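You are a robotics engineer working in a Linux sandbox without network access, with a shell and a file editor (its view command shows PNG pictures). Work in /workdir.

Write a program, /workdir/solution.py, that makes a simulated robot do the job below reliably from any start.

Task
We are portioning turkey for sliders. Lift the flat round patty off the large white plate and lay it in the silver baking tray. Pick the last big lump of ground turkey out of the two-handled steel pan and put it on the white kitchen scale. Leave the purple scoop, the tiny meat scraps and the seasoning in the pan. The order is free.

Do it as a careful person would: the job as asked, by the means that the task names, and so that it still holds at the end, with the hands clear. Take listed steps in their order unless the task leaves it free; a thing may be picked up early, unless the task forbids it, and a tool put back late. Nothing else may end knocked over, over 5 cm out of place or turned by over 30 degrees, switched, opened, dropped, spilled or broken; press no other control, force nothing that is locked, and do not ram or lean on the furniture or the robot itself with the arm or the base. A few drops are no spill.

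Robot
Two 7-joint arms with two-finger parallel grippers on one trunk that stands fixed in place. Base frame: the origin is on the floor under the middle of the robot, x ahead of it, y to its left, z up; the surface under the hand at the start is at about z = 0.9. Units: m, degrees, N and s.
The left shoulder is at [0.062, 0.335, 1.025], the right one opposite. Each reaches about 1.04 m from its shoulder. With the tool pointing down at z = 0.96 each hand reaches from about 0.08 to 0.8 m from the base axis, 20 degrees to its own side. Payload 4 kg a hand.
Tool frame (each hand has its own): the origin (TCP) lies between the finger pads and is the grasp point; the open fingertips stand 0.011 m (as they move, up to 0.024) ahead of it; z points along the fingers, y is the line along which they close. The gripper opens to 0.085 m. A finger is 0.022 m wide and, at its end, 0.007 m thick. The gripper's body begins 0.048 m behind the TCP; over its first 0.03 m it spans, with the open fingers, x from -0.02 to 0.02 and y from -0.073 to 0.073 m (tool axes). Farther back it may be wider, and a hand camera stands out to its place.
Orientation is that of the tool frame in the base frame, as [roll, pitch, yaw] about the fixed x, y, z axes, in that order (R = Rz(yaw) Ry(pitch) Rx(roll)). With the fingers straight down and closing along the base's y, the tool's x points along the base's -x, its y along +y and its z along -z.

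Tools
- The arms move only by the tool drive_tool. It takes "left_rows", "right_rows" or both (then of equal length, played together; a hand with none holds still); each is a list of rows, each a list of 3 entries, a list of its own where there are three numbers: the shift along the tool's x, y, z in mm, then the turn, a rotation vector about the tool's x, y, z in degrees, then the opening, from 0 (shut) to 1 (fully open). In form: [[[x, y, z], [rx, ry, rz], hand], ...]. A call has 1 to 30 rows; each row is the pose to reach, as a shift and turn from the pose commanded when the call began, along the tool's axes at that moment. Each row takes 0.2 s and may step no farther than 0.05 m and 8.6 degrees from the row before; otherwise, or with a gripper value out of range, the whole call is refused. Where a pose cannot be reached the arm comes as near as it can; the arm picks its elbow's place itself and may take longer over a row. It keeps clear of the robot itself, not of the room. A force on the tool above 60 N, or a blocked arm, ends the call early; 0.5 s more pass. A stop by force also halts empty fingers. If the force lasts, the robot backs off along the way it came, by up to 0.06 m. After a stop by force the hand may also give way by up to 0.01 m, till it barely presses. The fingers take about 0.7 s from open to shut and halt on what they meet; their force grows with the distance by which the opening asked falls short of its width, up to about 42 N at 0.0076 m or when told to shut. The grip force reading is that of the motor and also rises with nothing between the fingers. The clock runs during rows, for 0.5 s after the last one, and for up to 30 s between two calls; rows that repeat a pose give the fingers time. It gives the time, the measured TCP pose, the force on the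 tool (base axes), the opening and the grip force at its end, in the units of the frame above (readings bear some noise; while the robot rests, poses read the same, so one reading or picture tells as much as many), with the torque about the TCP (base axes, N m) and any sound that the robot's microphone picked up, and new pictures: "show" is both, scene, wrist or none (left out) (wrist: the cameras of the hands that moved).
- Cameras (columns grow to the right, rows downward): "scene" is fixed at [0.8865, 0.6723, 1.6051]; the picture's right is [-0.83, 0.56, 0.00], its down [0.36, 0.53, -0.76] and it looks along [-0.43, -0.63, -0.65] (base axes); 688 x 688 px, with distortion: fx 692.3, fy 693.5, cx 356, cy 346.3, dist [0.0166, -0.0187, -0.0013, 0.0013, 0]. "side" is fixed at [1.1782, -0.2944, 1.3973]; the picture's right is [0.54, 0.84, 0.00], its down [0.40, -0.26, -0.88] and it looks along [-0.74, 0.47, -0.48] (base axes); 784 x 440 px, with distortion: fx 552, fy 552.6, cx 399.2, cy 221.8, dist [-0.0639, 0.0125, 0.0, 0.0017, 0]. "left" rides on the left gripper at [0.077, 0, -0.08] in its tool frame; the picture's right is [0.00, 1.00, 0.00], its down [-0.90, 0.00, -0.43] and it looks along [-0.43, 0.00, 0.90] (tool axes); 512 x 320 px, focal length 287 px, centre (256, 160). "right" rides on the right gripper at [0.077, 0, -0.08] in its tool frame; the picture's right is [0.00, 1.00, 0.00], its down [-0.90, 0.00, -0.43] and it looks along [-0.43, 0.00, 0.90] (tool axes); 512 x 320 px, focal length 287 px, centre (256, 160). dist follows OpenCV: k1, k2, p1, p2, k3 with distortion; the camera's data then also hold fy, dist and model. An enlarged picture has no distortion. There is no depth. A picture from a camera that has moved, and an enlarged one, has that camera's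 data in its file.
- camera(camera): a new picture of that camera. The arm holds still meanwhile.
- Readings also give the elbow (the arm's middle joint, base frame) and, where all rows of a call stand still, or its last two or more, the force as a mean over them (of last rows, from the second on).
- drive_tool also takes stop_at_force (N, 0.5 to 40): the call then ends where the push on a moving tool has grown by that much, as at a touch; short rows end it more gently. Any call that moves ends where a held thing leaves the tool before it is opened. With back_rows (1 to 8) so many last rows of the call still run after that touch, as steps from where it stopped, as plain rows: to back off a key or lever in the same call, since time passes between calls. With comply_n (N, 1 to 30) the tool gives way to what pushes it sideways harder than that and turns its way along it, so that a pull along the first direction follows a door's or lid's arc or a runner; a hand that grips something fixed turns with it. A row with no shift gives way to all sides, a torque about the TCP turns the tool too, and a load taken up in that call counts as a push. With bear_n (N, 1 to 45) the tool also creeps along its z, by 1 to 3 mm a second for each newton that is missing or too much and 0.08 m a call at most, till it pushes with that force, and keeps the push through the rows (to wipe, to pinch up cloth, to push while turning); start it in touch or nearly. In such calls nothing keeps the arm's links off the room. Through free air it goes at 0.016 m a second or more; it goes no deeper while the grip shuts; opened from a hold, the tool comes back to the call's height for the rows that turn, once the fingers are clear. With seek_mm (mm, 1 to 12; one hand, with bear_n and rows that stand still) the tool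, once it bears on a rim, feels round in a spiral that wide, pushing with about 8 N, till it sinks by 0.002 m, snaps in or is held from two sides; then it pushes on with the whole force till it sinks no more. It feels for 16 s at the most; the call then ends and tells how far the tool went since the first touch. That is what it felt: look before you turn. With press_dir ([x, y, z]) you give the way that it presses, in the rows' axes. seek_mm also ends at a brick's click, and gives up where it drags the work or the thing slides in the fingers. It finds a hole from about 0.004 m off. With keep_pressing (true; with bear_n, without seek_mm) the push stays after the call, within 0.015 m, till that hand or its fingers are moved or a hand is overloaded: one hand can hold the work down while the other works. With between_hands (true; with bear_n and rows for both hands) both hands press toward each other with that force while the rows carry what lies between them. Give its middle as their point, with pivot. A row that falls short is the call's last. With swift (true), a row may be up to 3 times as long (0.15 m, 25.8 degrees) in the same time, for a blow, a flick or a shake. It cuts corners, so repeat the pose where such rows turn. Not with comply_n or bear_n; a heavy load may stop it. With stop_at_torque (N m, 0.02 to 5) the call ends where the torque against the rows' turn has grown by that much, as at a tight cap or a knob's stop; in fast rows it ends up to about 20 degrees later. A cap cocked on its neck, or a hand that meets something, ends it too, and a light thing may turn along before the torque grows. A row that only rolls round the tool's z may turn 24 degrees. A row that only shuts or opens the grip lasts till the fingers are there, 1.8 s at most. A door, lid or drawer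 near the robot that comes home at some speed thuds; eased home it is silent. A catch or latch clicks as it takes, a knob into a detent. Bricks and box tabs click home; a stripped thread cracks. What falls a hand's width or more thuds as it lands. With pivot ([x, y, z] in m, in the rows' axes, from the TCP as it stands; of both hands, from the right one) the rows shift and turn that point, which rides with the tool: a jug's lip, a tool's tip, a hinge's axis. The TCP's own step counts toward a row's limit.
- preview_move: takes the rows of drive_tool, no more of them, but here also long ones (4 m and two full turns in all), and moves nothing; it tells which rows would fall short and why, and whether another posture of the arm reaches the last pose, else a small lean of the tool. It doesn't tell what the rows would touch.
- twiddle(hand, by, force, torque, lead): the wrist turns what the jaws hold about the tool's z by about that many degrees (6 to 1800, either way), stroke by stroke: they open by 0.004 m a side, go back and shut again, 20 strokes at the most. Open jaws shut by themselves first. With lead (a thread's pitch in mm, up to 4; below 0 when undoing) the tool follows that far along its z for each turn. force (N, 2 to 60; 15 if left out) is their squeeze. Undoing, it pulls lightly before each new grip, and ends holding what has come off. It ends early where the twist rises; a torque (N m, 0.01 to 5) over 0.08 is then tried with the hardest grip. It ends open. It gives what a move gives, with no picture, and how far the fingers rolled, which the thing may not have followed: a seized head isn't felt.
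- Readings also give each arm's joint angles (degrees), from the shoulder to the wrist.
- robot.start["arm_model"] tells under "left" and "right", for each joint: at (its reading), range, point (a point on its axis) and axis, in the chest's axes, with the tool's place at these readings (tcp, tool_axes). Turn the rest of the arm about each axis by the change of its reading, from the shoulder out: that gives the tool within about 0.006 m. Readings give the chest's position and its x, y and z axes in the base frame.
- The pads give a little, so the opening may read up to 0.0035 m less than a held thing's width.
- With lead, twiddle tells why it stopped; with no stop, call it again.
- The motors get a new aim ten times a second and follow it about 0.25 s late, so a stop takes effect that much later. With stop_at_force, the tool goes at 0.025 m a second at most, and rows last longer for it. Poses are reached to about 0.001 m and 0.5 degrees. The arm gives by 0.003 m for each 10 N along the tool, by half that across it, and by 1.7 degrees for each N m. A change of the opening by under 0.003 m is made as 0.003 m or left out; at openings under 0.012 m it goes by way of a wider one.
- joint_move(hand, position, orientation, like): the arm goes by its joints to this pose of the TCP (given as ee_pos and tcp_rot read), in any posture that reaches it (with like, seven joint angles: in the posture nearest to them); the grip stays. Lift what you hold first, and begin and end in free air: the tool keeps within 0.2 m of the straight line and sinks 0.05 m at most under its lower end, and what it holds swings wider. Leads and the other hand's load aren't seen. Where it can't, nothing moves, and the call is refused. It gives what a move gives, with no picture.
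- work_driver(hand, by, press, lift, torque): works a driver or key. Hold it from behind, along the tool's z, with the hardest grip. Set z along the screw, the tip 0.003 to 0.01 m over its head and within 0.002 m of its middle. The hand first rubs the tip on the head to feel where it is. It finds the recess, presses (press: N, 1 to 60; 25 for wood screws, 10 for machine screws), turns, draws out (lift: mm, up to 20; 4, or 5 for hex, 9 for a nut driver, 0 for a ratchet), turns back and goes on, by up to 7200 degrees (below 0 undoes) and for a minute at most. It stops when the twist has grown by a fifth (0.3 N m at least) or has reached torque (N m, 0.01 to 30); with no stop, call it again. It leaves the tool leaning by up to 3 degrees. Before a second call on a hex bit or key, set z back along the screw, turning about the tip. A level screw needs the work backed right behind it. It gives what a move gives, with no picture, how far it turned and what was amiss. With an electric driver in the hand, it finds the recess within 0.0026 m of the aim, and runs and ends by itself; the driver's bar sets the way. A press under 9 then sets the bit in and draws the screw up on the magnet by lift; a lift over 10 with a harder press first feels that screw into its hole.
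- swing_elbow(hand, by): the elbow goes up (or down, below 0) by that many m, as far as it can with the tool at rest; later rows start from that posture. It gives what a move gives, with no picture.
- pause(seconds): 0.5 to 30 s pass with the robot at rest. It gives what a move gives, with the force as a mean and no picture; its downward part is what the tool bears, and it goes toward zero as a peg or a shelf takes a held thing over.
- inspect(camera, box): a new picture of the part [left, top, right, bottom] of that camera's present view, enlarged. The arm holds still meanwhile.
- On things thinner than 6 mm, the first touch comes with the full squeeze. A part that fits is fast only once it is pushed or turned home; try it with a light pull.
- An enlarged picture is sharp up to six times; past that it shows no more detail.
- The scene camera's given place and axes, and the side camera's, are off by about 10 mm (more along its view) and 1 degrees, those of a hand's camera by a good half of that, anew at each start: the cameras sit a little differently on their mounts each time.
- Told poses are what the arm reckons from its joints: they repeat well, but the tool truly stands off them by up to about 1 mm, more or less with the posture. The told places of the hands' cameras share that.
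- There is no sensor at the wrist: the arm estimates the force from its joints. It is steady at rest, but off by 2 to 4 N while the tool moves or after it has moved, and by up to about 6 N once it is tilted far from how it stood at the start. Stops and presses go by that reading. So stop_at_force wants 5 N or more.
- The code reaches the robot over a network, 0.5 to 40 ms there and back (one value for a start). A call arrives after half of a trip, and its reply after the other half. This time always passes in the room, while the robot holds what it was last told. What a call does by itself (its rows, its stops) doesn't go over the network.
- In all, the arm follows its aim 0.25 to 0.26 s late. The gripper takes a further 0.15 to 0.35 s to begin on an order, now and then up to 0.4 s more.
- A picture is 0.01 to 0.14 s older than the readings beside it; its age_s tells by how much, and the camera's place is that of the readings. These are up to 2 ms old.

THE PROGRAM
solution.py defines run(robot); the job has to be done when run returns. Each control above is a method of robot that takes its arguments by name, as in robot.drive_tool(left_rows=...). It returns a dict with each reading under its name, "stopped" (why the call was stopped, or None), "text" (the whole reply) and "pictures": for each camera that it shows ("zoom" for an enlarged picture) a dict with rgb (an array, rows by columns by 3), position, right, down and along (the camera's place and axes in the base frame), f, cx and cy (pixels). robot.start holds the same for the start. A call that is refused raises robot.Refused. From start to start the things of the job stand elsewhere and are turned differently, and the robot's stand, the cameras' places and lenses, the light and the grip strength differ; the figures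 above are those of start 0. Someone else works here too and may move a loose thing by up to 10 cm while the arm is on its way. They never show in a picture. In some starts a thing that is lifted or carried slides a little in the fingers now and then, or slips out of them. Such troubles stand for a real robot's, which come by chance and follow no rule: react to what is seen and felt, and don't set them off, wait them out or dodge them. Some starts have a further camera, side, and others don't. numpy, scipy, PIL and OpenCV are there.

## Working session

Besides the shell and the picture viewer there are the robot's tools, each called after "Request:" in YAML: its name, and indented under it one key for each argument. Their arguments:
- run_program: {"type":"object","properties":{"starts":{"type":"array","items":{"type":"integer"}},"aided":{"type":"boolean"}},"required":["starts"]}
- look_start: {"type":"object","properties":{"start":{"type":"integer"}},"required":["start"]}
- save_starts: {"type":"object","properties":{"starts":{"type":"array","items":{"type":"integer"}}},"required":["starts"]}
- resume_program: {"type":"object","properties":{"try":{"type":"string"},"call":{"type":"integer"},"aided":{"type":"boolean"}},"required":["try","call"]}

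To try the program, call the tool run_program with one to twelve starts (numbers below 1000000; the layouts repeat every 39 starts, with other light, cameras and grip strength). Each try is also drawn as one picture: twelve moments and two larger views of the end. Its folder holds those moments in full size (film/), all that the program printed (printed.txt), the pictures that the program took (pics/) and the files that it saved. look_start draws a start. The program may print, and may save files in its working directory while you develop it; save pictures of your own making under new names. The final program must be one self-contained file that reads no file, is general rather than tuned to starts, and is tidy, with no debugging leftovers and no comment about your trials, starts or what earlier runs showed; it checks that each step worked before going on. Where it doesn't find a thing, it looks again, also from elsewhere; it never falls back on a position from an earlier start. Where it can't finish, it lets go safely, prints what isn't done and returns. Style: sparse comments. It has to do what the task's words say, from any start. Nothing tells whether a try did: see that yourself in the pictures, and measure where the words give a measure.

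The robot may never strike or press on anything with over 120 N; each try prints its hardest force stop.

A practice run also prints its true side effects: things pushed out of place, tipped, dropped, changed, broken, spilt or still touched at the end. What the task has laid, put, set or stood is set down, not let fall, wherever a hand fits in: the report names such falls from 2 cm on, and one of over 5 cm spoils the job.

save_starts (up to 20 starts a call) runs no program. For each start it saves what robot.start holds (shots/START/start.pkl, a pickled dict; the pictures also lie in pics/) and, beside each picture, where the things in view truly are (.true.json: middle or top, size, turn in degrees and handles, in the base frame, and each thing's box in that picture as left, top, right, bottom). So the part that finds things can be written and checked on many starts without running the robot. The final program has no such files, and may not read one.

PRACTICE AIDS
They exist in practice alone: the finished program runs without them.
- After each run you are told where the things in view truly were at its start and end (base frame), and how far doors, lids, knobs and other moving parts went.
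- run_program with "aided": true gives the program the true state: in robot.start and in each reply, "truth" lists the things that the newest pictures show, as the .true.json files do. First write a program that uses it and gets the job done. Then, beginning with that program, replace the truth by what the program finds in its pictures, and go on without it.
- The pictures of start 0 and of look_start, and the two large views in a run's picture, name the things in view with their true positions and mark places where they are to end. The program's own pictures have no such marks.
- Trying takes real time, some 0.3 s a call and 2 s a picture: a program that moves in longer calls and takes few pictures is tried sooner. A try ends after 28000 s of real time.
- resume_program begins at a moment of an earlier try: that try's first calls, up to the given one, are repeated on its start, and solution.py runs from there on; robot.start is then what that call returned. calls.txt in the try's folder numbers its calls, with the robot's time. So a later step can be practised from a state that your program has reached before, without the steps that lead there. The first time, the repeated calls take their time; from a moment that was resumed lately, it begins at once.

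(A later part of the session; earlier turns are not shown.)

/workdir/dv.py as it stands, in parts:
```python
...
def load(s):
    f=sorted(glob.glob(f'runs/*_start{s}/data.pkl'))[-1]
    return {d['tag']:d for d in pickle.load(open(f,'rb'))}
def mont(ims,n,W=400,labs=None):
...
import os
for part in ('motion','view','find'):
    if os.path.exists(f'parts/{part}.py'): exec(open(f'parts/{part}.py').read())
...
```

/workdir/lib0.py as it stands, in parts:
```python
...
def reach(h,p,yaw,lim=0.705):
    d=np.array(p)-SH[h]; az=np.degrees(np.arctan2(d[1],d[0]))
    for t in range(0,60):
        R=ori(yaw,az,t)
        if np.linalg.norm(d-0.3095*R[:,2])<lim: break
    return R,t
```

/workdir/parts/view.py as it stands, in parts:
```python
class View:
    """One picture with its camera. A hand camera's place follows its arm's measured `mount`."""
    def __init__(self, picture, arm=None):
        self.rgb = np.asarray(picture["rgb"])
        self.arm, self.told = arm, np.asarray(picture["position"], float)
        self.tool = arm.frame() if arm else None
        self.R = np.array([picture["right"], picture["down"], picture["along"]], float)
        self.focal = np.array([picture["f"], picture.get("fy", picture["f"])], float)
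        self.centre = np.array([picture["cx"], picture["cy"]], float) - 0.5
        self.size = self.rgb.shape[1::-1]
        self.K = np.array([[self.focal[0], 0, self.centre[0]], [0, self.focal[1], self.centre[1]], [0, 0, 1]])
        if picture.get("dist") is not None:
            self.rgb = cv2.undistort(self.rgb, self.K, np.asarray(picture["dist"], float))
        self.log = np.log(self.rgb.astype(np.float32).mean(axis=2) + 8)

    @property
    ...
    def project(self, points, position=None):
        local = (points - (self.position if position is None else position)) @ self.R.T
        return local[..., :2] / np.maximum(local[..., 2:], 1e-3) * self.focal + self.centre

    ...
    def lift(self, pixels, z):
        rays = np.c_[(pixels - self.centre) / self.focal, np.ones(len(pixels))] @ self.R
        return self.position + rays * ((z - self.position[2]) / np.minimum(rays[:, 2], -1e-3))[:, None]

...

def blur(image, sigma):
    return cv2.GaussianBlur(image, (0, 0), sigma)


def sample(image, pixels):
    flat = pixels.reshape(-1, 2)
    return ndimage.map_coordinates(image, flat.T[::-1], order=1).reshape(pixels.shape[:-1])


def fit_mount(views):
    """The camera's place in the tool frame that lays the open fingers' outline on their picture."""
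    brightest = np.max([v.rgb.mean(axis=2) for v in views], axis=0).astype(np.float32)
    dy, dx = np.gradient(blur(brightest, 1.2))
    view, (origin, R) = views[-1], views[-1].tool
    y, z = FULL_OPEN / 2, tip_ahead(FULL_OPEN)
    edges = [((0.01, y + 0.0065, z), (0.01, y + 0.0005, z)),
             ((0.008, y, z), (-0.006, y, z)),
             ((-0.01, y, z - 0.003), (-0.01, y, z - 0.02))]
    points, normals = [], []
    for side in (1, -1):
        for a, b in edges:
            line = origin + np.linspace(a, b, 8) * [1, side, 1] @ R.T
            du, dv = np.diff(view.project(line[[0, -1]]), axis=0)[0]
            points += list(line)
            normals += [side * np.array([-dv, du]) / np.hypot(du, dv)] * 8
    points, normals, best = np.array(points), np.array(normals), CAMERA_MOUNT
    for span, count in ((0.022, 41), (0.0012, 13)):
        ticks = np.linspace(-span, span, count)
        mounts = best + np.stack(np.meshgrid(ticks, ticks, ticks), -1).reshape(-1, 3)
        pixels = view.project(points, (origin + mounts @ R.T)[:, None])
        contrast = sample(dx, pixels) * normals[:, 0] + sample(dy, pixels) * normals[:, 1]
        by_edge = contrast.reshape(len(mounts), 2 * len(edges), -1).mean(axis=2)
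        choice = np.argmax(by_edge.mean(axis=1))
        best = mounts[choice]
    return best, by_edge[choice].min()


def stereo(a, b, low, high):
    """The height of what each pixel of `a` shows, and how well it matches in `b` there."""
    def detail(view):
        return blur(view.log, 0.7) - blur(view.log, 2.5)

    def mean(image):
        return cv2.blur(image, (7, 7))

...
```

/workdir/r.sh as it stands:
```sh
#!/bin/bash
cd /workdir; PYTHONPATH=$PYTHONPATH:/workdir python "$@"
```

```bash
cd /workdir && cat > parts/motion.py <<'E'
"""Puts the lump of turkey from the pan on the scale, and the patty from the plate in the tray."""
from dataclasses import dataclass, field

import cv2
import numpy as np
from scipy import ndimage
from scipy.spatial.transform import Rotation

SHOULDER = {"left": np.array([0.062, 0.335, 1.025]), "right": np.array([0.062, -0.335, 1.025])}
WRIST_TO_TCP, WRIST_REACH = 0.31, 0.712
FULL_OPEN = 0.085
CAMERA_MOUNT = np.array([0.077, 0.0, -0.08])
CAMERA_AXIS = np.array([-0.43, 0.0, 0.9])
DOWN = np.diag([-1.0, 1.0, -1.0])
COUNTER, TRAVEL_HEIGHT = 0.9, 1.12
CLOSE_LOOK, BASELINE = 0.075, 0.04
CELL = 0.003


class Setback(Exception):
    """A step did not work."""


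def unit(degrees):
    return np.array([np.cos(np.radians(degrees)), np.sin(np.radians(degrees))])


def bearing(v):
    return np.degrees(np.arctan2(v[1], v[0]))


def wrap(degrees, period=360.0):
    return (degrees + period / 2) % period - period / 2


def apart(a, b):
    return np.linalg.norm(a[:2] - b[:2])


def make_pose(position, yaw, lean=(0.0, 0.0)):
    """A pose is [x, y, z, yaw, lean_x, lean_y]; lean is how far the fingers point off plumb."""
    return np.array([*position, yaw, *lean], float)


def lean_matrix(lean):
    return Rotation.from_rotvec([lean[1], -lean[0], 0.0], degrees=True).as_matrix()


def axes(pose):
    return lean_matrix(pose[4:]) @ Rotation.from_euler("z", pose[3], degrees=True).as_matrix() @ DOWN


def placed(pose, tool_points):
    return pose[:3] + np.asarray(tool_points) @ axes(pose).T


def shifted(pose, x=0.0, y=0.0, z=0.0):
    """The pose shifted along the tool's own axes."""
    return np.r_[placed(pose, [x, y, z]), pose[3:]]


def raised(pose, height):
    """The pose drawn back along the fingers to at least this height."""
    return shifted(pose, z=min((height - pose[2]) / axes(pose)[2, 2], 0.0))


def turned(pose, position, turn):
    """The pose at another place, turned about the vertical."""
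    return make_pose(position, pose[3] + turn, np.linalg.norm(pose[4:]) * unit(bearing(pose[4:]) + turn))


def tip_ahead(width):
    """How far the fingertips stand ahead of the TCP; they swing on links as they close."""
    return 0.011 + np.sqrt(0.0575 ** 2 - (0.037 - (FULL_OPEN - width) / 2) ** 2) - 0.044


def corners(xs, ys, z):
    return [[x, y, z] for y in ys for x in xs]


def fingertips(width):
    return np.array(corners((-0.011, 0.011), np.array([-1, 1]) * (width / 2 + 0.007), tip_ahead(width)))


HAND = np.array(corners((-0.02, 0.02), (-0.073, 0, 0.073), -0.045) + corners((-0.065, 0.1), (-0.03, 0, 0.03), -0.06)
                + corners((-0.06, 0.06), (-0.05, 0.05), -0.16))
E
cat > parts/arm.py <<'E'


class Arm:
    def __init__(self, robot, side):
        self.robot, self.side = robot, side
        self.sign = 1 if side == "left" else -1
        self.reply = robot.start
        self.width = FULL_OPEN
        self.mount, self.brightest = CAMERA_MOUNT, 0.0
        self.parked = False

    def read(self, name):
        return self.reply[f"{self.side}_{name}"]

    def frame(self):
        return np.array(self.read("ee_pos")), Rotation.from_euler("xyz", self.read("tcp_rot"), degrees=True).as_matrix()

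    def heading(self, position):
        return bearing(position[:2] - SHOULDER[self.side][:2])

    def mid_yaw(self, position):
        """The yaw at which the last joint stands in the middle of its range."""
        return self.heading(position) + 180 * self.sign

    def pose(self):
        position, R = self.frame()
        lean = np.degrees(np.arccos(np.clip(-R[2, 2], -1, 1))) * unit(bearing(R[:2, 2]))
        yaw = bearing((lean_matrix(lean).T @ R @ DOWN)[:2, 0])
        by_joint = self.mid_yaw(position) - self.sign * self.read("joint angles")[6]
        return make_pose(position, by_joint + wrap(yaw - by_joint), lean)

    def reaches(self, pose):
        return np.linalg.norm(placed(pose, [0, 0, -WRIST_TO_TCP]) - SHOULDER[self.side]) < WRIST_REACH + 0.001

    def in_reach(self, pose, lean_bearing=None):
        """The pose, leant just enough to bring the wrist within reach."""
        leans = pose[4:] + np.arange(0, 45, 0.25)[:, None] * unit(self.heading(pose) if lean_bearing is None else lean_bearing)
        angle = np.radians(np.linalg.norm(leans, axis=1))
        fingers = np.c_[np.radians(leans) * np.sinc(angle / np.pi)[:, None], -np.cos(angle)]
        stretch = np.linalg.norm(pose[:3] - WRIST_TO_TCP * fingers - SHOULDER[self.side], axis=1)
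        return np.r_[pose[:4], leans[np.argmin(np.maximum(stretch, WRIST_REACH))]]

    def aimed_at(self, target, distance, turn=0.0):
        """A pose from which the hand camera has the target in the middle of its picture."""
        for lean in range(45):
            pose = make_pose(target, self.mid_yaw(target) + turn, lean * unit(self.heading(target)))
            pose = shifted(pose, *-(CAMERA_MOUNT + distance * CAMERA_AXIS))
            if self.reaches(pose):
                break
        return pose

    def drive(self, rows, **options):
        self.parked = False
        self.reply = self.robot.drive_tool(**{f"{self.side}_rows": rows}, **options)
        return self.reply["stopped"]

    def move(self, *waypoints, step=0.04, width=None, **options):
        """Go through the waypoints; gives the reason if the motion was cut short."""
        self.width = self.width if width is None else width
        stops = np.array([self.pose(), *waypoints])
        path = np.concatenate([np.linspace(a, b, 24, endpoint=False) for a, b in zip(stops, stops[1:])] + [stops[-1:]])
        path[1:] = [self.in_reach(p) for p in path[1:]]
        delta = np.diff(path, axis=0)
        turn = np.abs(delta[:, 3]) + np.linalg.norm(delta[:, 4:], axis=1)
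        effort = np.r_[0, np.cumsum(np.maximum(np.linalg.norm(delta[:, :3], axis=1) / step, turn / 7.5) + 1e-9)]
        marks = np.linspace(0, effort[-1], int(np.ceil(effort[-1])) + 1)[1:]
        poses = np.array([np.interp(marks, effort, column) for column in path.T]).T
        for first in range(0, len(poses), 30):
            position, R = self.frame()
            rows = [[(1000 * R.T @ (p[:3] - position)).tolist(),
                     Rotation.from_matrix(R.T @ axes(p)).as_rotvec(degrees=True).tolist(),
                     self.width / FULL_OPEN] for p in poses[first:first + 30]]
            if self.drive(rows, **options):
                return self.reply["stopped"]
        return None

    def go(self, *waypoints, **options):
        """A move that has to arrive."""
        stopped = self.move(*waypoints, **options)
        if stopped or np.linalg.norm(self.pose()[:3] - waypoints[-1][:3]) > 0.01:
            raise Setback(f"the {self.side} hand stopped short ({stopped or 'out of reach'})")

    def travel(self, pose):
        """Go there with an open hand, above all that stands on the counter."""
        self.go(raised(self.pose(), TRAVEL_HEIGHT), raised(pose, TRAVEL_HEIGHT), pose, width=FULL_OPEN)

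    def park(self):
        if not self.parked:
            self.travel(make_pose([0.3, 0.6 * self.sign, 1.2], 200 * self.sign))
            self.parked = True

    def grip(self, width):
        self.width = float(np.clip(width, 0, FULL_OPEN))
        self.drive([[[0, 0, 0], [0, 0, 0], self.width / FULL_OPEN]] * 2)

    def look(self):
        view = View(self.robot.camera(camera=self.side)["pictures"][self.side], self)
        if self.read("grip_width") > FULL_OPEN - 0.001:
            self.brightest = np.maximum(self.brightest, view.grey)
        return view

    def stereo_pair(self, pose):
        views = []
        for offset in (-BASELINE / 2, BASELINE / 2):
            self.go(shifted(pose, y=offset))
            self.reply = self.robot.pause(seconds=0.5)
            views.append(self.look())
        mount, contrast = fit_mount(self.brightest, views[-1])
        if contrast > 2:
            self.mount = mount
        return views

    def sees_meat_held(self, view):
        between_pads = corners(np.linspace(-0.015, 0.003, 10), (-0.003, 0, 0.003), 0.012)
        return view.meat_share(placed(self.pose(), between_pads)) > 0.35
E
python - <<'E'
s=open('/workdir/parts/view.py').read()
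s=s.replace("""        self.log = np.log(self.rgb.astype(np.float32).mean(axis=2) + 8)
""","""        self.grey = self.rgb.astype(np.float32).mean(axis=2)
""")
s=s.replace('''

def blur(''','''
    def meat(self):
        """Pink to brown, and rough in all directions, unlike edges, wood grain and steel."""
        red, green, blue = (blur(self.rgb.astype(np.float32), 1.2) + 2).transpose(2, 0, 1)
        hue = (green - blue) / np.maximum(red - blue, 1)
        yellowest = np.interp(red, [225, 250], [0.58, 0.85])
        colour = (red > 45) & (red - blue > 0.42 * red) & (hue > 0.2) & (hue < yellowest)
        dy, dx = np.gradient(blur(self.grey, 0.9) - blur(self.grey, 2.5))
        xx, xy, yy = blur(dx * dx, 3), blur(dx * dy, 3), blur(dy * dy, 3)
        rough = (xx + yy) / 2 - np.hypot((xx - yy) / 2, xy) > 0.8
        return ndimage.binary_opening(colour & rough, iterations=2)

    def on_meat(self, points):
        return sample(self.meat().astype(float), self.project(points)) > 0.5

    def purple(self, z):
        red, green, blue = blur(self.rgb.astype(np.float32), 1.5).transpose(2, 0, 1)
        rows, columns = np.nonzero((blue > 1.15 * green + 8) & (red > 1.15 * green + 8))
        return self.lift(np.c_[columns, rows], z)


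def blur(''',1)
s=s.replace('''def fit_mount(views):
    """The camera's place in the tool frame that lays the open fingers' outline on their picture."""
    brightest = np.max([v.rgb.mean(axis=2) for v in views], axis=0).astype(np.float32)
    dy, dx = np.gradient(blur(brightest, 1.2))
    view, (origin, R) = views[-1], views[-1].tool
''','''def fit_mount(brightest, view):
    """The camera's place in the tool frame that lays the open fingers' outline on their picture."""
    dy, dx = np.gradient(blur(brightest, 1.2))
    origin, R = view.tool
''')
s=s.replace("""        return blur(view.log, 0.7) - blur(view.log, 2.5)""","""        log = np.log(view.grey + 8)
        return blur(log, 0.7) - blur(log, 2.5)""")
open('/workdir/parts/view.py','w').write(s)
s=open('/workdir/parts/arm.py').read()
s=s.replace("view.meat_share(placed(self.pose(), between_pads)) > 0.35","view.on_meat(placed(self.pose(), between_pads)).mean() > 0.35")
open('/workdir/parts/arm.py','w').write(s)
E
cat > parts/find.py <<'E'


@dataclass(eq=False)
class Vessel:
    """A round or oblong thing on the counter: its make, and its place once it has been seen."""
    name: str
    length: float
    width: float
    rim: float
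    floor: float
    wall: float
    centre: np.ndarray = None
    yaw: float = 0.0

    @property
    def round(self):
        return self.length == self.width

    def inset(self, points):
        """How far inside the rim the points lie."""
        offset = points[..., :2] - self.centre
        if self.round:
            return self.length / 2 - np.linalg.norm(offset, axis=-1)
        return np.minimum(self.length / 2 - np.abs(offset @ unit(self.yaw)), self.width / 2 - np.abs(offset @ unit(self.yaw + 90)))

    def height(self, points):
        return np.interp(self.inset(points), [-0.006, 0.0, self.wall], [self.rim, self.rim, self.floor], left=COUNTER)

    def outline(self, yaw):
        """Points along the four quarters of the rim, about the centre, and their outward bearings."""
        if self.round:
            outward = np.arange(80) * 4.5
            return unit(outward).T * self.length / 2, outward
        outward = np.repeat(yaw + np.arange(4) * 90.0, 20)
        depth = np.repeat([self.length, self.width] * 2, 20) / 2
        along = (np.repeat([self.width, self.length] * 2, 20) / 2 - 0.015) * np.tile(np.linspace(-1, 1, 20), 4)
        return (unit(outward) * depth + unit(outward + 90) * along).T, outward

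    def match(self, view, near, span, turn=90, sizes=(1.0,)):
        """The best fit of the rim to the picture: centre, yaw and the share seen of each quarter."""
        free, margin = int(span / CELL), int(0.55 * np.hypot(self.length, self.width) / CELL)
        edges = view.edges(self.rim, near, free + margin)
        fits, count = [], 2 * free + 1
        for yaw in [0.0] if self.round else self.yaw + np.arange(-turn, turn + 1, 3):
            points, outward = self.outline(yaw)
            facing = np.rint(outward * len(edges) / 360) % len(edges)
            for size in sizes:
                cells = np.c_[facing, np.rint(points[:, ::-1] * size / CELL) + margin].astype(int)
                score = sum(edges[k, j:j + count, i:i + count] for k, j, i in cells)
                j, i = np.unravel_index(score.argmax(), score.shape)
                quarters = edges[tuple((cells + [0, j, i]).T)].reshape(4, -1).mean(axis=1)
                fits.append((near[:2] + (np.array([i, j]) - free) * CELL, yaw, quarters))
        return max(fits, key=lambda fit: fit[2].sum())

    def follow(self, view, least_shift=0.0):
        """Take its place anew from the picture; tells whether that shows enough of it."""
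        centre, yaw, seen = self.match(view, self.centre, 0.14, turn=24)
        if seen.mean() > 0.5 and apart(centre, self.centre) >= least_shift:
            self.centre, self.yaw = centre, yaw
        return seen.mean() > 0.5


class Piece:
    """A piece of meat, from the points of its surface; `across` is the bearing of its narrowest width."""

    def __init__(self, points):
        self.points, self.top = points, np.percentile(points[:, 2], 95)
        self.footprint = np.unique(np.rint(points[:, :2] / 0.0015), axis=0) * 0.0015
        bearings = np.arange(0, 180, 3)
        self.across = bearings[np.argmin(ndimage.gaussian_filter1d(self.extent(bearings), 2, mode="wrap"))]
        pair = self.across + np.array([0, 90])
        self.width, self.length = self.extent(pair)
        self.centre = unit(pair) @ self.limits(pair).mean(axis=0)

    def limits(self, bearings):
        return np.percentile(self.footprint @ unit(bearings), [2, 98], axis=0)

    def extent(self, bearings):
        low, high = self.limits(bearings)
        return high - low + 0.004


def find_pieces(a, b, ground):
    heights, match = stereo(a, b, COUNTER - 0.02, COUNTER + 0.1)
    rows, columns = np.nonzero(ndimage.binary_erosion(a.meat(), iterations=3) & (match > 0.5))
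    points = a.lift(np.c_[columns, rows], heights[rows, columns])
    points = points[b.on_meat(points) & (points[:, 2] > ground(points) + 0.006)]
    if not len(points):
        return []
    cells = tuple(((points - points.min(axis=0)) / [CELL, CELL, 2 * CELL]).astype(int).T)
    count = np.zeros(np.max(cells, axis=1) + 1, np.int16)
    np.add.at(count, cells, 1)
    labels = ndimage.label(count > 1, np.ones((3, 3, 3)))[0][cells]
    return [Piece(points[labels == k]) for k in np.nonzero(np.bincount(labels) > 80)[0] if k]
E
cat > parts/job.py <<'E'


@dataclass(eq=False)
class Portion:
    name: str
    source: Vessel
    goal: Vessel
    slack: tuple        # how far from the goal's middle it may lie, along and across
    widths: tuple       # its least and greatest width from above
    bite: float         # how deep the fingers should reach down its sides
    narrowness: float   # the weight given to gripping it where it is narrow
    squeeze: float      # the share of its width to which it may be pressed
    firm: float         # the grip force at which it is pressed no further
    clearance: float    # its height over things while it is carried
    place: np.ndarray = None
    trail: list = field(default_factory=list)
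    done: bool = False


@dataclass
class Grip:
    pose: np.ndarray
    extent: float
    opening: float
    merit: float


class Job:
    def __init__(self, robot):
        self.robot = robot
        self.arms = [Arm(robot, "left"), Arm(robot, "right")]
        self.scale = Vessel("scale", 0.218, 0.168, rim=0.918, floor=0.918, wall=0.01)
        self.plate = Vessel("plate", 0.254, 0.254, rim=0.923, floor=0.906, wall=0.042)
        self.tray = Vessel("tray", 0.38, 0.26, rim=0.918, floor=0.903, wall=0.02)
        self.pan = Vessel("pan", 0.304, 0.304, rim=1.022, floor=0.92, wall=0.065)
        self.vessels = [self.scale, self.plate, self.tray, self.pan]
        self.scoop_bearing = None
        self.lump = Portion("lump", self.pan, self.scale, slack=(0.04, 0.04), widths=(0.018, 0.052),
                            bite=0.012, narrowness=0.5, squeeze=0.4, firm=2.5, clearance=0.035)
        self.patty = Portion("patty", self.plate, self.tray, slack=(0.135, 0.075), widths=(0.034, 0.075),
                             bite=0.02, narrowness=-0.05, squeeze=0.75, firm=5.0, clearance=0.02)

    def arm_for(self, spot):
        """The nearer arm, with the other one out of its way."""
        nearer, other = self.arms if spot[1] > 0 else self.arms[::-1]
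        other.park()
        return nearer

    def overview(self):
        return View(self.robot.camera(camera="scene")["pictures"]["scene"])

    def ground(self, points):
        return np.max([vessel.height(points) for vessel in self.vessels], axis=0)

    def obstacles(self, points, portion):
        """The ground, with the pan's handles (wherever they point), the scoop and the other portion on it."""
        inset = self.pan.inset(points)
        heights = np.where((inset < 0) & (inset > -0.06), self.pan.rim + 0.008, self.ground(points))
        if self.scoop_bearing is not None:
            along, aside = ((points[..., :2] - self.pan.centre) @ unit(self.scoop_bearing + turn) for turn in (0, 90))
            scoop = np.interp(along, [0.05, 0.185], self.pan.floor + np.array([0.02, 0.15]), left=0, right=0)
            heights = np.maximum(heights, scoop * (np.abs(aside) < 0.028))
        other = self.other(portion).place
        if other is not None:
            heights = np.maximum(heights, other[2] * (np.linalg.norm(points[..., :2] - other[:2], axis=-1) < 0.04))
        return heights

    def other(self, portion):
        return self.patty if portion is self.lump else self.lump

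    def middle(self, goal):
        return goal.centre + (0.018 * unit(goal.yaw) if goal is self.scale else 0.0)

    def locate(self, vessel):
        """Find a vessel from close by: first where the fixed camera shows it, then all over the counter."""
        guess = vessel.match(self.overview(), np.array([0.55, 0.0]), 0.5)[0]
        for spot in [guess, *np.array([[0.4, 0.25], [0.68, 0.2], [0.68, -0.2], [0.4, -0.25]])]:
            for turn in (0, 40):
                arm = self.arm_for(spot)
                arm.travel(arm.aimed_at(np.r_[spot, vessel.rim], 0.42, turn))
                view = arm.look()
                spot, yaw, seen = vessel.match(view, spot, 0.22, sizes=(0.965, 1.0, 1.035))
                if seen.mean() > 0.58 and seen.min() > 0.2:
                    vessel.centre, vessel.yaw = spot, yaw
                    self.note_details(vessel, view)
                    return
                if seen.mean() < 0.35:
                    break
        raise Setback(f"the {vessel.name} was not found")

    def note_details(self, vessel, view):
        if vessel is self.scale:
            def contrast(yaw):
                strip = placed(make_pose([*vessel.centre, vessel.rim], yaw),
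                               corners(np.linspace(0.07, 0.095, 10), np.linspace(-0.065, 0.065, 40), 0.0))
                return np.abs(np.diff(sample(view.grey, view.project(strip)))).mean()
            # The yaw is made to point away from the display and the button.
            vessel.yaw = max(vessel.yaw, vessel.yaw + 180, key=contrast)
        if vessel is self.pan:
            scoop = view.purple(vessel.rim - 0.02)
            scoop = scoop[vessel.inset(scoop) > -0.06]
            self.scoop_bearing = bearing(scoop[:, :2].mean(axis=0) - vessel.centre) if len(scoop) > 100 else None

    def track(self, vessel, view):
        """The fixed camera is coarser, so it counts only for a clear shift."""
        if not vessel.follow(view):
            vessel.follow(self.overview(), least_shift=0.05)

    def identify(self, portion, views, spot, radius):
        other = self.other(portion).place
        pieces = [piece for piece in find_pieces(*views, self.ground)
                  if 0.045 < piece.length < 0.09 and portion.widths[0] < piece.width < portion.widths[1]
                  and apart(piece.centre, spot) < radius and (other is None or apart(piece.centre, other) > 0.03)]
        if not pieces:
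            return None
        piece = max(pieces, key=lambda piece: len(piece.footprint))
        portion.place = np.r_[piece.centre, piece.top]
        return piece

    def seek(self, portion, turn):
        """Look for it where it was last, along the way it was carried, and at both ends."""
        spots = [] if portion.place is None else [portion.place]
        spots += [*portion.trail[::-1], portion.source.centre, portion.goal.centre]
        spots += [portion.source.centre + 0.15 * unit(side) for side in (90, 180, 270)]
        searched = []
        for spot in spots:
            if any(apart(spot, earlier) < 0.09 for earlier in searched):
                continue
            searched.append(spot)
            arm = self.arm_for(spot)
            pose = raised(arm.aimed_at(np.r_[spot[:2], COUNTER + 0.03], 0.3, turn), TRAVEL_HEIGHT)
            arm.travel(shifted(pose, y=-BASELINE / 2))
            views = arm.stereo_pair(pose)
            for vessel in self.vessels:
                if vessel.inset(spot) > -0.03:
                    self.track(vessel, views[-1])
            piece = self.identify(portion, views, spot, 0.16)
            if piece:
                return piece
        raise Setback(f"the {portion.name} was not found")

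    def lies_on_goal(self, portion, piece):
        goal = portion.goal
        offset = (piece.centre - self.middle(goal)) @ unit(goal.yaw + np.array([0, 90]))
        return bool(np.all(np.abs(offset) < portion.slack))

    def rate_grip(self, portion, piece, pose):
        """The grip with the hand held like this and let down to the ground; None if the hand has no room."""
        extent = piece.extent(pose[3] + 90)
        opening = min(extent + 0.022, FULL_OPEN)
        pose = shifted(pose, z=0.0) + np.r_[-0.015 * axes(pose)[:2, 2], 0, 0, 0, 0]
        tips = placed(pose, fingertips(opening))
        # The scoop only leans in the pan and slides at a touch, so the fingers stay off the pan's floor.
        spare = 0.006 if self.pan.inset(piece.centre) > 0 else 0.0
        pose = shifted(pose, z=(np.min(tips[:, 2] - self.obstacles(tips, portion)) - spare) / -axes(pose)[2, 2])
        bite = piece.top - placed(pose, fingertips(opening))[:, 2].reshape(2, 2).min(axis=1).max()
        open_hand = np.r_[HAND, fingertips(FULL_OPEN)]
        swept = placed(pose, np.concatenate([HAND] + [open_hand + [0, y, -CLOSE_LOOK] for y in (-BASELINE / 2, BASELINE / 2)]))
        if extent > FULL_OPEN - 0.01 or bite < 0.004 or np.min(swept[:, 2] - self.obstacles(swept, portion)) < 0.008:
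            return None
        merit = min(bite, portion.bite) + 0.1 * bite - portion.narrowness * extent - 4e-4 * np.linalg.norm(pose[4:])
        return Grip(pose, extent, opening, merit)

    def plan_grip(self, portion, arm, piece):
        oblong = piece.length > 1.25 * piece.width
        mid_yaw, heading, grips = arm.mid_yaw(piece.centre), arm.heading(piece.centre), []
        for turn in np.arange(0, 360, 5):
            askew = abs(wrap(turn, 90)) if oblong else 0
            roll = wrap(piece.across + turn - mid_yaw)
            if askew > 20 or abs(roll) > 155:
                continue
            upright = make_pose([*piece.centre, piece.top], mid_yaw + roll)
            for lean_bearing in (heading, heading + wrap(upright[3] - heading, 180)):
                pose = arm.in_reach(upright, lean_bearing)
                grip = self.rate_grip(portion, piece, pose) if arm.reaches(pose) else None
                if grip:
                    grip.merit -= 4e-4 * askew + 1e-5 * abs(roll)
                    grips.append(grip)
        if not grips:
            raise Setback(f"the hand has no room to take the {portion.name}")
        return max(grips, key=lambda grip: grip.merit)

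    def close_in(self, portion, arm, piece):
        """Bring the open fingers to just above it, measuring it again on the way."""
        grip = self.plan_grip(portion, arm, piece)
        for _ in range(3):
            arm.travel(raised(grip.pose, TRAVEL_HEIGHT))
            if arm.look().on_meat(piece.points).mean() < 0.4:
                break
            lookout = shifted(grip.pose, z=-CLOSE_LOOK)
            arm.go(lookout, step=0.025)
            piece = self.identify(portion, arm.stereo_pair(lookout), piece.centre, 0.03)
            if not piece:
                break
            grip = self.plan_grip(portion, arm, piece)
            if abs(grip.pose[3] - lookout[3]) < 40:
                arm.go(shifted(grip.pose, z=-CLOSE_LOOK), shifted(grip.pose, z=-0.035), step=0.02, width=grip.opening)
                if arm.look().on_meat(piece.points).mean() < 0.6:
                    break
                return grip
        raise Setback(f"the {portion.name} is not where it was seen")

    def grasp(self, portion, arm, grip):
        """Close the fingers on it; gives how far it hangs below the TCP."""
        least = portion.squeeze * grip.extent
        if self.pan.inset(grip.pose) > 0:
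            arm.go(grip.pose, step=0.005, stop_at_force=10)
            support = self.pan.floor
        else:
            arm.move(shifted(grip.pose, z=0.012), step=0.005, stop_at_force=6)
            support = placed(arm.pose(), fingertips(grip.opening))[:, 2].min()
            arm.go(shifted(arm.pose(), z=tip_ahead(grip.opening) - tip_ahead(least) + 0.0005))
        for width in np.arange(least, grip.extent + 0.004, 0.0032)[::-1]:
            arm.grip(width)
            if arm.read("grip_force") > portion.firm:
                break
        return arm.pose()[2] - support

    def route(self, portion, arm, held, hang):
        """Low poses from above where it was taken to above the goal, giving the pan a wide berth."""
        goal, pan = portion.goal, self.pan
        leeway, along = portion.slack[0] - portion.slack[1], unit(goal.yaw)
        end = self.middle(goal) + along * np.clip((SHOULDER[arm.side][:2] - goal.centre) @ along, -leeway, leeway)

        def height(spot):
            around = spot + np.r_[[[0, 0]], unit(np.arange(0, 360, 30)).T * 0.035, unit(np.arange(0, 360, 20)).T * 0.07]
            return max(self.obstacles(around, portion).max(), self.plate.rim) + hang + portion.clearance

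        if pan.inset(held) > 0:
            scoop = 0.0 if self.scoop_bearing is None else wrap(self.scoop_bearing - 180)
            way_out = 180 + (scoop - np.copysign(52, scoop) if abs(scoop) < 52 else 0)
            level = pan.rim + 0.01 + hang + portion.clearance
            poses = [raised(held, level), turned(held, [*(pan.centre + 0.2 * unit(way_out)), level], 0)]
        else:
            poses = [raised(held, height(held[:2]))]
        start, turn = poses[-1][:2], arm.heading(end) - arm.heading(held)
        for share in np.linspace(0, 1, 6)[1:]:
            spot = start + share * (end - start)
            if share < 1 and apart(start, end) > 0.15:
                spot = pan.centre + (spot - pan.centre) * max(0.34 / apart(spot, pan.centre), 1)
            poses.append(turned(held, [*spot, height(spot)], share * turn))
        return poses

    def check_hold(self, portion, arm):
        view = arm.look()
        portion.place = arm.pose()[:3]
        if not arm.sees_meat_held(view):
            raise Setback(f"the {portion.name} slipped from the fingers")
        return view

    def deliver(self, portion, arm, grip, hang):
        goal = portion.goal
        lifted, *way = self.route(portion, arm, arm.pose(), hang)
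        arm.go(lifted)
        self.check_hold(portion, arm)
        portion.trail = [lifted]
        for _ in range(3):
            stopped = arm.move(*way, step=0.048)
            portion.trail += way
            before = goal.centre
            self.track(goal, self.check_hold(portion, arm))
            if not stopped and apart(before, goal.centre) < 0.015:
                break
            way = self.route(portion, arm, arm.pose(), hang)[-1:]
        arm.move(turned(arm.pose(), [*arm.pose()[:2], goal.floor + hang - 0.001], 0), step=0.005, stop_at_force=6)
        arm.grip(grip.opening)
        arm.go(shifted(arm.pose(), z=-0.06), step=0.015)

    def let_go(self, arm):
        """Set down whatever the hand still holds, and open it."""
        if arm.width < FULL_OPEN:
            pose = arm.pose()
            if arm.sees_meat_held(arm.look()):
                arm.move(turned(pose, [*pose[:2], self.ground(pose) + 0.035], 0), step=0.005, stop_at_force=6)
            arm.grip(arm.width + 0.02)

    def serve(self, portion):
        """Move it until a look from above shows it lying on its goal."""
        portion.done = False
        for attempt, turn in enumerate((0, 0, 50, 0, -50, 0, 0), start=-6):
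            try:
                piece = self.seek(portion, turn)
                portion.done = self.lies_on_goal(portion, piece)
                if portion.done or attempt == 0:
                    return
                arm = self.arm_for(piece.centre)
                grip = self.close_in(portion, arm, piece)
                self.deliver(portion, arm, grip, self.grasp(portion, arm, grip))
            except Setback as setback:
                print(f"Setback: {setback}.")
                for arm in self.arms:
                    self.let_go(arm)

    def work(self):
        for vessel in self.vessels:
            self.locate(vessel)
        self.serve(self.lump)
        self.serve(self.patty)
        if self.lump.done:
            self.serve(self.lump)

    def withdraw(self):
        for arm in self.arms:
            try:
                self.let_go(arm)
                arm.park()
            except (Setback, self.robot.Refused) as trouble:
                print(f"The {arm.side} hand is not parked: {trouble}.")


def run(robot):
    job = Job(robot)
    try:
        job.work()
    except (Setback, robot.Refused) as trouble:
        print(f"Stopped: {trouble}.")
    job.withdraw()
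    for portion in (job.lump, job.patty):
        print(f"{'Done' if portion.done else 'Not done'}: the {portion.name} on the {portion.goal.name}.")
E
cat > parts/debug.py <<'E'


import pickle, traceback, time
_run = run
LOG = []
def _r(x, k=1000): return np.round(np.asarray(x, float) * k).astype(int).tolist()
def _wrap(cls, name, after):
    f = getattr(cls, name)
    def g(self, *a, **k):
        out = f(self, *a, **k); after(self, out, *a, **k); return out
    setattr(cls, name, g)
def _now(): return max(a.reply['time_s'] for a in JOB.arms)
def say(*a): print(f'{_now():6.1f}', *a)
def _look(arm, v):
    import inspect
    LOG.append(dict(tag=inspect.stack()[2].function, t=_now(), side=arm.side, rgb=v.rgb, R=v.R, focal=v.focal, centre=v.centre, tool=v.tool, mount=arm.mount, width=arm.read('grip_width'), force=arm.read('grip_force')))
_wrap(Arm, 'look', _look)
_wrap(Vessel, 'match', lambda s, o, v, *a, **k: say('  match', s.name, v.arm.side if v.arm else 'scene', _r(o[0]), o[1], np.round(o[2], 2)))
_fm = fit_mount
def fit_mount(b, v):
    o = _fm(b, v); say('  mount', v.arm.side, _r(o[0] - CAMERA_MOUNT), round(float(o[1]), 1)); return o
_fp = find_pieces
def find_pieces(*a):
    o = _fp(*a); say('  pieces', [(_r(p.centre), _r([p.length, p.width, p.top]), int(p.across)) for p in o if p.length > 0.03 and p.width > 0.013]); return o
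_om = View.on_meat
def _on(self, pts):
    import inspect
    o = _om(self, pts); n = inspect.stack()[1].function
    if n != 'find_pieces': say('  share', n, round(float(o.mean()), 2), 'force', self.arm.read('grip_force'))
    return o
View.on_meat = _on
_wrap(Job, 'plan_grip', lambda s, g, p, *a: say('plan', p.name, _r(g.pose[:3]), np.round(g.pose[3:], 1), _r([g.extent, g.opening, g.merit])))
_wrap(Job, 'grasp', lambda s, h, p, a, g: say('grasp', _r(a.pose()[:3]), 'hang', _r(h), 'w', a.read('grip_width'), a.read('grip_force')))
_wrap(Job, 'note_details', lambda s, o, v, *a: say('located', v.name, _r(v.centre), v.yaw, s.scoop_bearing))
_wrap(Arm, 'move', lambda a, o, *w, **k: (o or k.get('stop_at_force')) and say('  moved', a.side, _r(a.pose()[:3]), 'aim z', _r(w[-1][2]), (o or '')[:60]))
_init = Job.__init__
def _i(self, robot):
    global JOB
    _init(self, robot); JOB = self
Job.__init__ = _i
def run(robot):
    try: _run(robot)
    except Exception: traceback.print_exc(file=__import__('sys').stdout)
    finally: pickle.dump(LOG, open('log.pkl', 'wb'))
E
cat > build.sh <<'E'
#!/bin/bash
cd /workdir; cat parts/motion.py parts/view.py parts/arm.py parts/find.py parts/job.py > solution.py
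for x in "$@"; do cat parts/$x.py >> solution.py; done
python -c "import ast;ast.parse(open('solution.py').read())"; wc -l solution.py
E
chmod +x build.sh; cp solution.py parts/old_aided_full.py; ./build.sh debug
```

```text
780 solution.py
```

Request:
run_program:
  starts: [46,95]

```text
start 46: the program ran to its end; ended at 152 s after 108 calls; force stops 0; side effects: none; picture: runs/011_start46/film.png
truly, at the start (base frame, m): turkey patty middle [0.745, -0.202, 0.915]; baking tray middle [0.425, 0.189, 0.909], turned -76.0 degrees; ground turkey lump middle [0.833, 0.097, 0.936]; kitchen scale pan top [0.43, -0.212, 0.918], turned 0.0 degrees; kitchen scale middle [0.43, -0.23, 0.909], turned 0.0 degrees; kitchen scale tare button middle [0.485, -0.316, 0.919], slid to -0.0 (shut 0.0, open 0.002); purple portion scoop middle [0.704, 0.027, 0.984], turned 45.0 degrees; ground turkey scrap middle [0.715, 0.156, 0.935]
truly, at the end (base frame, m): turkey patty middle [0.43, 0.14, 0.912]; baking tray middle [0.425, 0.189, 0.909], turned -76.0 degrees; ground turkey lump middle [0.438, -0.222, 0.935]; kitchen scale pan top [0.43, -0.212, 0.918], turned 0.0 degrees; kitchen scale tare button middle [0.485, -0.316, 0.919], slid to -0.0 (shut 0.0, open 0.002)
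truly, parts that move: kitchen scale tare button slides from 0 (shut) to 2 (open) mm: -0 at the start, -0 to -0 on the way, -0 at the end
 0.97]
  21.7 located tray [415, 201] -75.0 None
  21.7   match pan scene [793, 90] 0.0 [0.9  0.77 0.39 0.91]
  24.7   match pan left [796, 105] 0.0 [0.96 0.95 0.88 0.92]
  24.7 located pan [796, 105] 0.0 -140.67378043545693
  30.5   mount left [-21, 11, 22] 0.8
  30.5   match pan left [862, 45] 0.0 [0.   0.6  0.26 0.  ]
  30.5   match pan scene [793, 93] 0.0 [0.95 0.89 0.31 0.76]
  30.5   pieces [([714, 152], [36, 24, 958], 15), ([734, 129], [35, 23, 938], 42), ([833, 102], [53, 30, 968], 39)]
  30.5 plan lump [833, 102, 956] [129.   23.9  -7.2] [30, 52, -11]
  33.5   share close_in 1.0 force 0.1
  39.3   mount left [-2, 2, 13] 0.9
  39.3   pieces [([830, 97], [57, 38, 971], 48)]
  39.3 plan lump [834, 94, 948] [138.   20.6 -18.6] [38, 60, -14]
  42.1   share close_in 0.88 force 0.1
  44.2   moved left [834, 94, 948] aim z 948 
  54.8 grasp [834, 94, 949] hang 29 w 0.0175 3.8
  56.5   share sees_meat_held 1.0 force 1.5
  61.0   share sees_meat_held 1.0 force 0.9
  61.0   match scale left [433, -231] 90.0 [0.   0.49 0.98 0.81]
  63.4   moved left [438, -225, 947] aim z 946 
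  79.8   mount right [6, -4, -18] -0.3
  79.8   match scale right [439, -240] 90.0 [0.98 0.98 0.97 0.98]
  79.8   pieces [([443, -231], [57, 29, 946], 3)]
  87.0   mount right [3, -6, -12] -0.3
  87.0   match plate right [694, -246] 0.0 [0.98 0.77 0.94 0.97]
  87.0   pieces [([749, -215], [56, 52, 916], 108)]
  87.0 plan patty [748, -215, 921] [-152.     2.4    1.3] [52, 74, 12]
  89.6   share close_in 0.99 force 0.0
  95.0   mount right [0, -7, -7] 42.8
  95.0   pieces [([747, -201], [62, 59, 923], 87)]
  95.0 plan patty [747, -202, 922] [-138.     3.     2.7] [60, 82, 18]
  98.0   share close_in 1.0 force 0.0
 100.7   moved right [747, -201, 923] aim z 910 stopped in row 10 (right hand): the force on the tool change
 109.2 grasp [745, -202, 931] hang 22 w 0.0448 2.1
 110.0   share sees_meat_held 1.0 force 1.1
 113.7   share sees_meat_held 1.0 force 0.2
 113.7   match tray right [391, 315] -66.0 [0.34 0.   0.   0.21]
 113.7   match tray scene [415, 192] -75.0 [0.94 0.94 0.98 0.52]
 116.3   moved right [430, 142, 927] aim z 924 
 133.8   mount left [-2, 2, 13] -0.6
 133.8   match tray left [415, 201] -75.0 [0.73 0.73 0.6  0.93]
 133.8   pieces [([435, 141], [77, 54, 935], 171)]
 146.7   mount right [0, -7, -7] 39.5
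 146.7   match scale right [433, -234] 90.0 [0.98 0.97 0.98 0.99]
 146.7   pieces [([442, -225], [58, 29, 955], 3)]
Done: the lump on the scale.
Done: the patty on the tray.

start 95: the program ran to its end; ended at 149 s after 110 calls; force stops 0; side effects: none; picture: runs/011_start95/film.png
truly, at the start (base frame, m): turkey patty middle [0.645, -0.202, 0.915]; baking tray middle [0.312, 0.169, 0.909], turned 99.0 degrees; ground turkey lump middle [0.733, 0.097, 0.936]; kitchen scale pan top [0.33, -0.212, 0.918], turned 0.0 degrees; ground turkey scrap middle [0.615, 0.156, 0.935]; purple portion scoop middle [0.604, 0.027, 0.984], turned 45.0 degrees; ground turkey scrap middle [0.644, 0.163, 0.923]; kitchen scale middle [0.33, -0.23, 0.909], turned 0.0 degrees; parsley leaf middle [0.682, 0.187, 0.92], turned -90.0 degrees; steel mixing pan middle [0.701, 0.1, 0.969], turned -90.0 degrees; kitchen scale tare button middle [0.385, -0.316, 0.919], slid to -0.0 (shut 0.0, open 0.002); bamboo chopping board middle [0.706, 0.121, 0.908], turned -90.0 degrees; white patty plate middle [0.59, -0.234, 0.912], turned -90.0 degrees; parsley leaf middle [0.759, 0.106, 0.92], turned -90.0 degrees
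truly, at the end (base frame, m): turkey patty middle [0.32, 0.14, 0.912]; baking tray middle [0.312, 0.169, 0.909], turned 99.0 degrees; ground turkey lump middle [0.313, -0.214, 0.927]; kitchen scale pan top [0.33, -0.212, 0.918], turned 0.0 degrees; kitchen scale tare button middle [0.385, -0.316, 0.919], slid to -0.0 (shut 0.0, open 0.002); slider bun middle [0.63, 0.625, 0.922]; slider bun middle [0.63, 0.704, 0.922]; side plate middle [0.63, 0.665, 0.91], turned -90.0 degrees
truly, parts that move: kitchen scale tare button slides from 0 (shut) to 2 (open) mm: -0 at the start, -0 to -0 on the way, -0 at the end; dial turns from 0 (shut) to 355 (open) degrees: 0 at the start, 0 to 0 on the way, 0 at the end
   match pan left [703, 105] 0.0 [0.97 0.94 0.85 0.9 ]
  23.5 located pan [703, 105] 0.0 -141.81621621050928
  29.3   mount left [-1, 5, 4] 7.4
  29.3   match pan left [700, 99] 0.0 [0.42 0.14 0.46 0.32]
  29.3   match pan scene [673, 105] 0.0 [0.34 0.59 0.64 0.42]
  29.3   pieces [([733, 100], [55, 39, 961], 60), ([777, 330], [45, 24, 926], 87)]
  29.3 plan lump [733, 100, 946] [150.    6.9  -4. ] [39, 61, -7]
  31.5   share close_in 1.0 force 0.0
  36.5   mount left [-1, 5, 4] 23.8
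  36.5   pieces [([734, 98], [61, 36, 959], 39)]
  36.5 plan lump [734, 98, 949] [129.    7.5  -2.7] [36, 58, -7]
  39.6   share close_in 0.99 force 0.1
  41.8   moved left [733, 98, 948] aim z 949 
  52.8 grasp [733, 98, 949] hang 29 w 0.016 4.7
  54.3   share sees_meat_held 1.0 force 3.5
  58.9   share sees_meat_held 1.0 force 2.8
  58.9   match scale left [331, -252] 90.0 [0.47 0.69 0.   0.79]
  58.9   match scale scene [295, -240] 90.0 [0.8  0.59 0.95 0.88]
  61.5   moved left [337, -214, 947] aim z 946 
  78.5   mount right [1, -4, -16] 3.2
  78.5   match scale right [328, -231] 90.0 [0.92 0.99 0.91 0.95]
  78.5   pieces [([320, -210], [60, 40, 949], 9)]
  85.6   mount right [1, 0, -10] 0.4
  85.6   match plate right [589, -234] 0.0 [0.95 0.9  0.96 0.97]
  85.6   pieces [([600, -85], [97, 14, 920], 90), ([649, -199], [60, 58, 932], 105)]
  85.6 plan patty [649, -199, 922] [-150.    0.    0.] [58, 80, 25]
  88.5   share close_in 1.0 force 0.0
  93.9   mount right [-3, -2, -5] 45.2
  93.9   pieces [([647, -199], [61, 58, 925], 84)]
  93.9 plan patty [647, -199, 922] [-151.    0.    0.] [59, 81, 20]
  96.5   share close_in 0.99 force 0.1
  99.1   moved right [648, -199, 921] aim z 910 stopped in row 10 (right hand): the force on the tool change
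 107.8 grasp [647, -199, 931] hang 22 w 0.0448 1.5
 108.5   share sees_meat_held 0.97 force 1.2
 112.1   share sees_meat_held 0.67 force 0.1
 112.1   match tray right [226, 276] -81.0 [0.54 0.   0.   0.  ]
 112.1   match tray scene [280, 165] -81.0 [0.96 0.86 0.53 0.16]
 114.9   moved right [317, 120, 933] aim z 924 stopped in row 9 (right hand): the force on the tool changed
 131.4   mount left [-1, 5, 4] 21.9
 131.4   match tray left [316, 168] -81.0 [0.59 0.76 0.57 0.82]
 131.4   pieces [([318, 139], [79, 50, 920], 177)]
 144.7   mount right [-3, -2, -5] 46.8
 144.7   match scale right [331, -231] 90.0 [0.99 0.98 0.98 0.99]
 144.7   pieces [([318, -213], [60, 39, 940], 12)]
Done: the lump on the scale.
Done: the patty on the tray.
```

View /workdir/runs/011_start95/film.png

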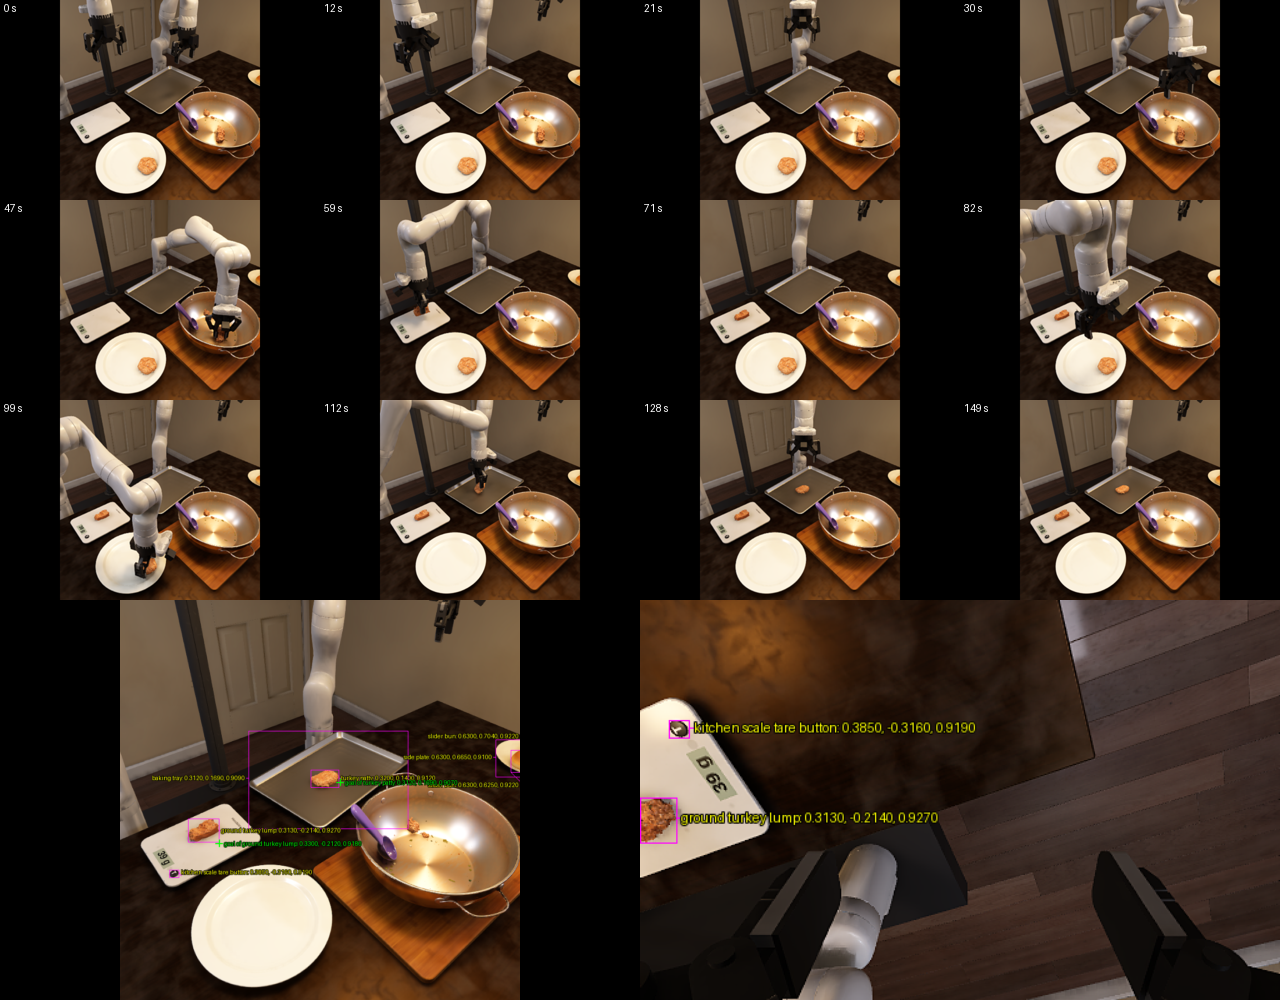

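```bash
cd /workdir && cat > lg.py <<'E'
import sys,pickle,glob
from dv import mont
L=pickle.load(open(sorted(glob.glob(f'runs/*_start{sys.argv[1]}/log.pkl'))[-1],'rb'))
sel=[int(x) for x in sys.argv[2].split(',')] if len(sys.argv)>2 else range(len(L))
n=int(sys.argv[3]) if len(sys.argv)>3 else 6
mont([L[i]['rgb'] for i in sel],n,min(512,1900//n),[f"{i} {L[i]['tag']} {L[i]['side'][0]} {L[i]['t']:.0f}" for i in sel])
E
sed -i "s/for part in ('motion','view','find')/for part in ('motion','view','arm','find','job')/" dv.py; ./r.sh lg.py 46
```

```text
(no output)
```

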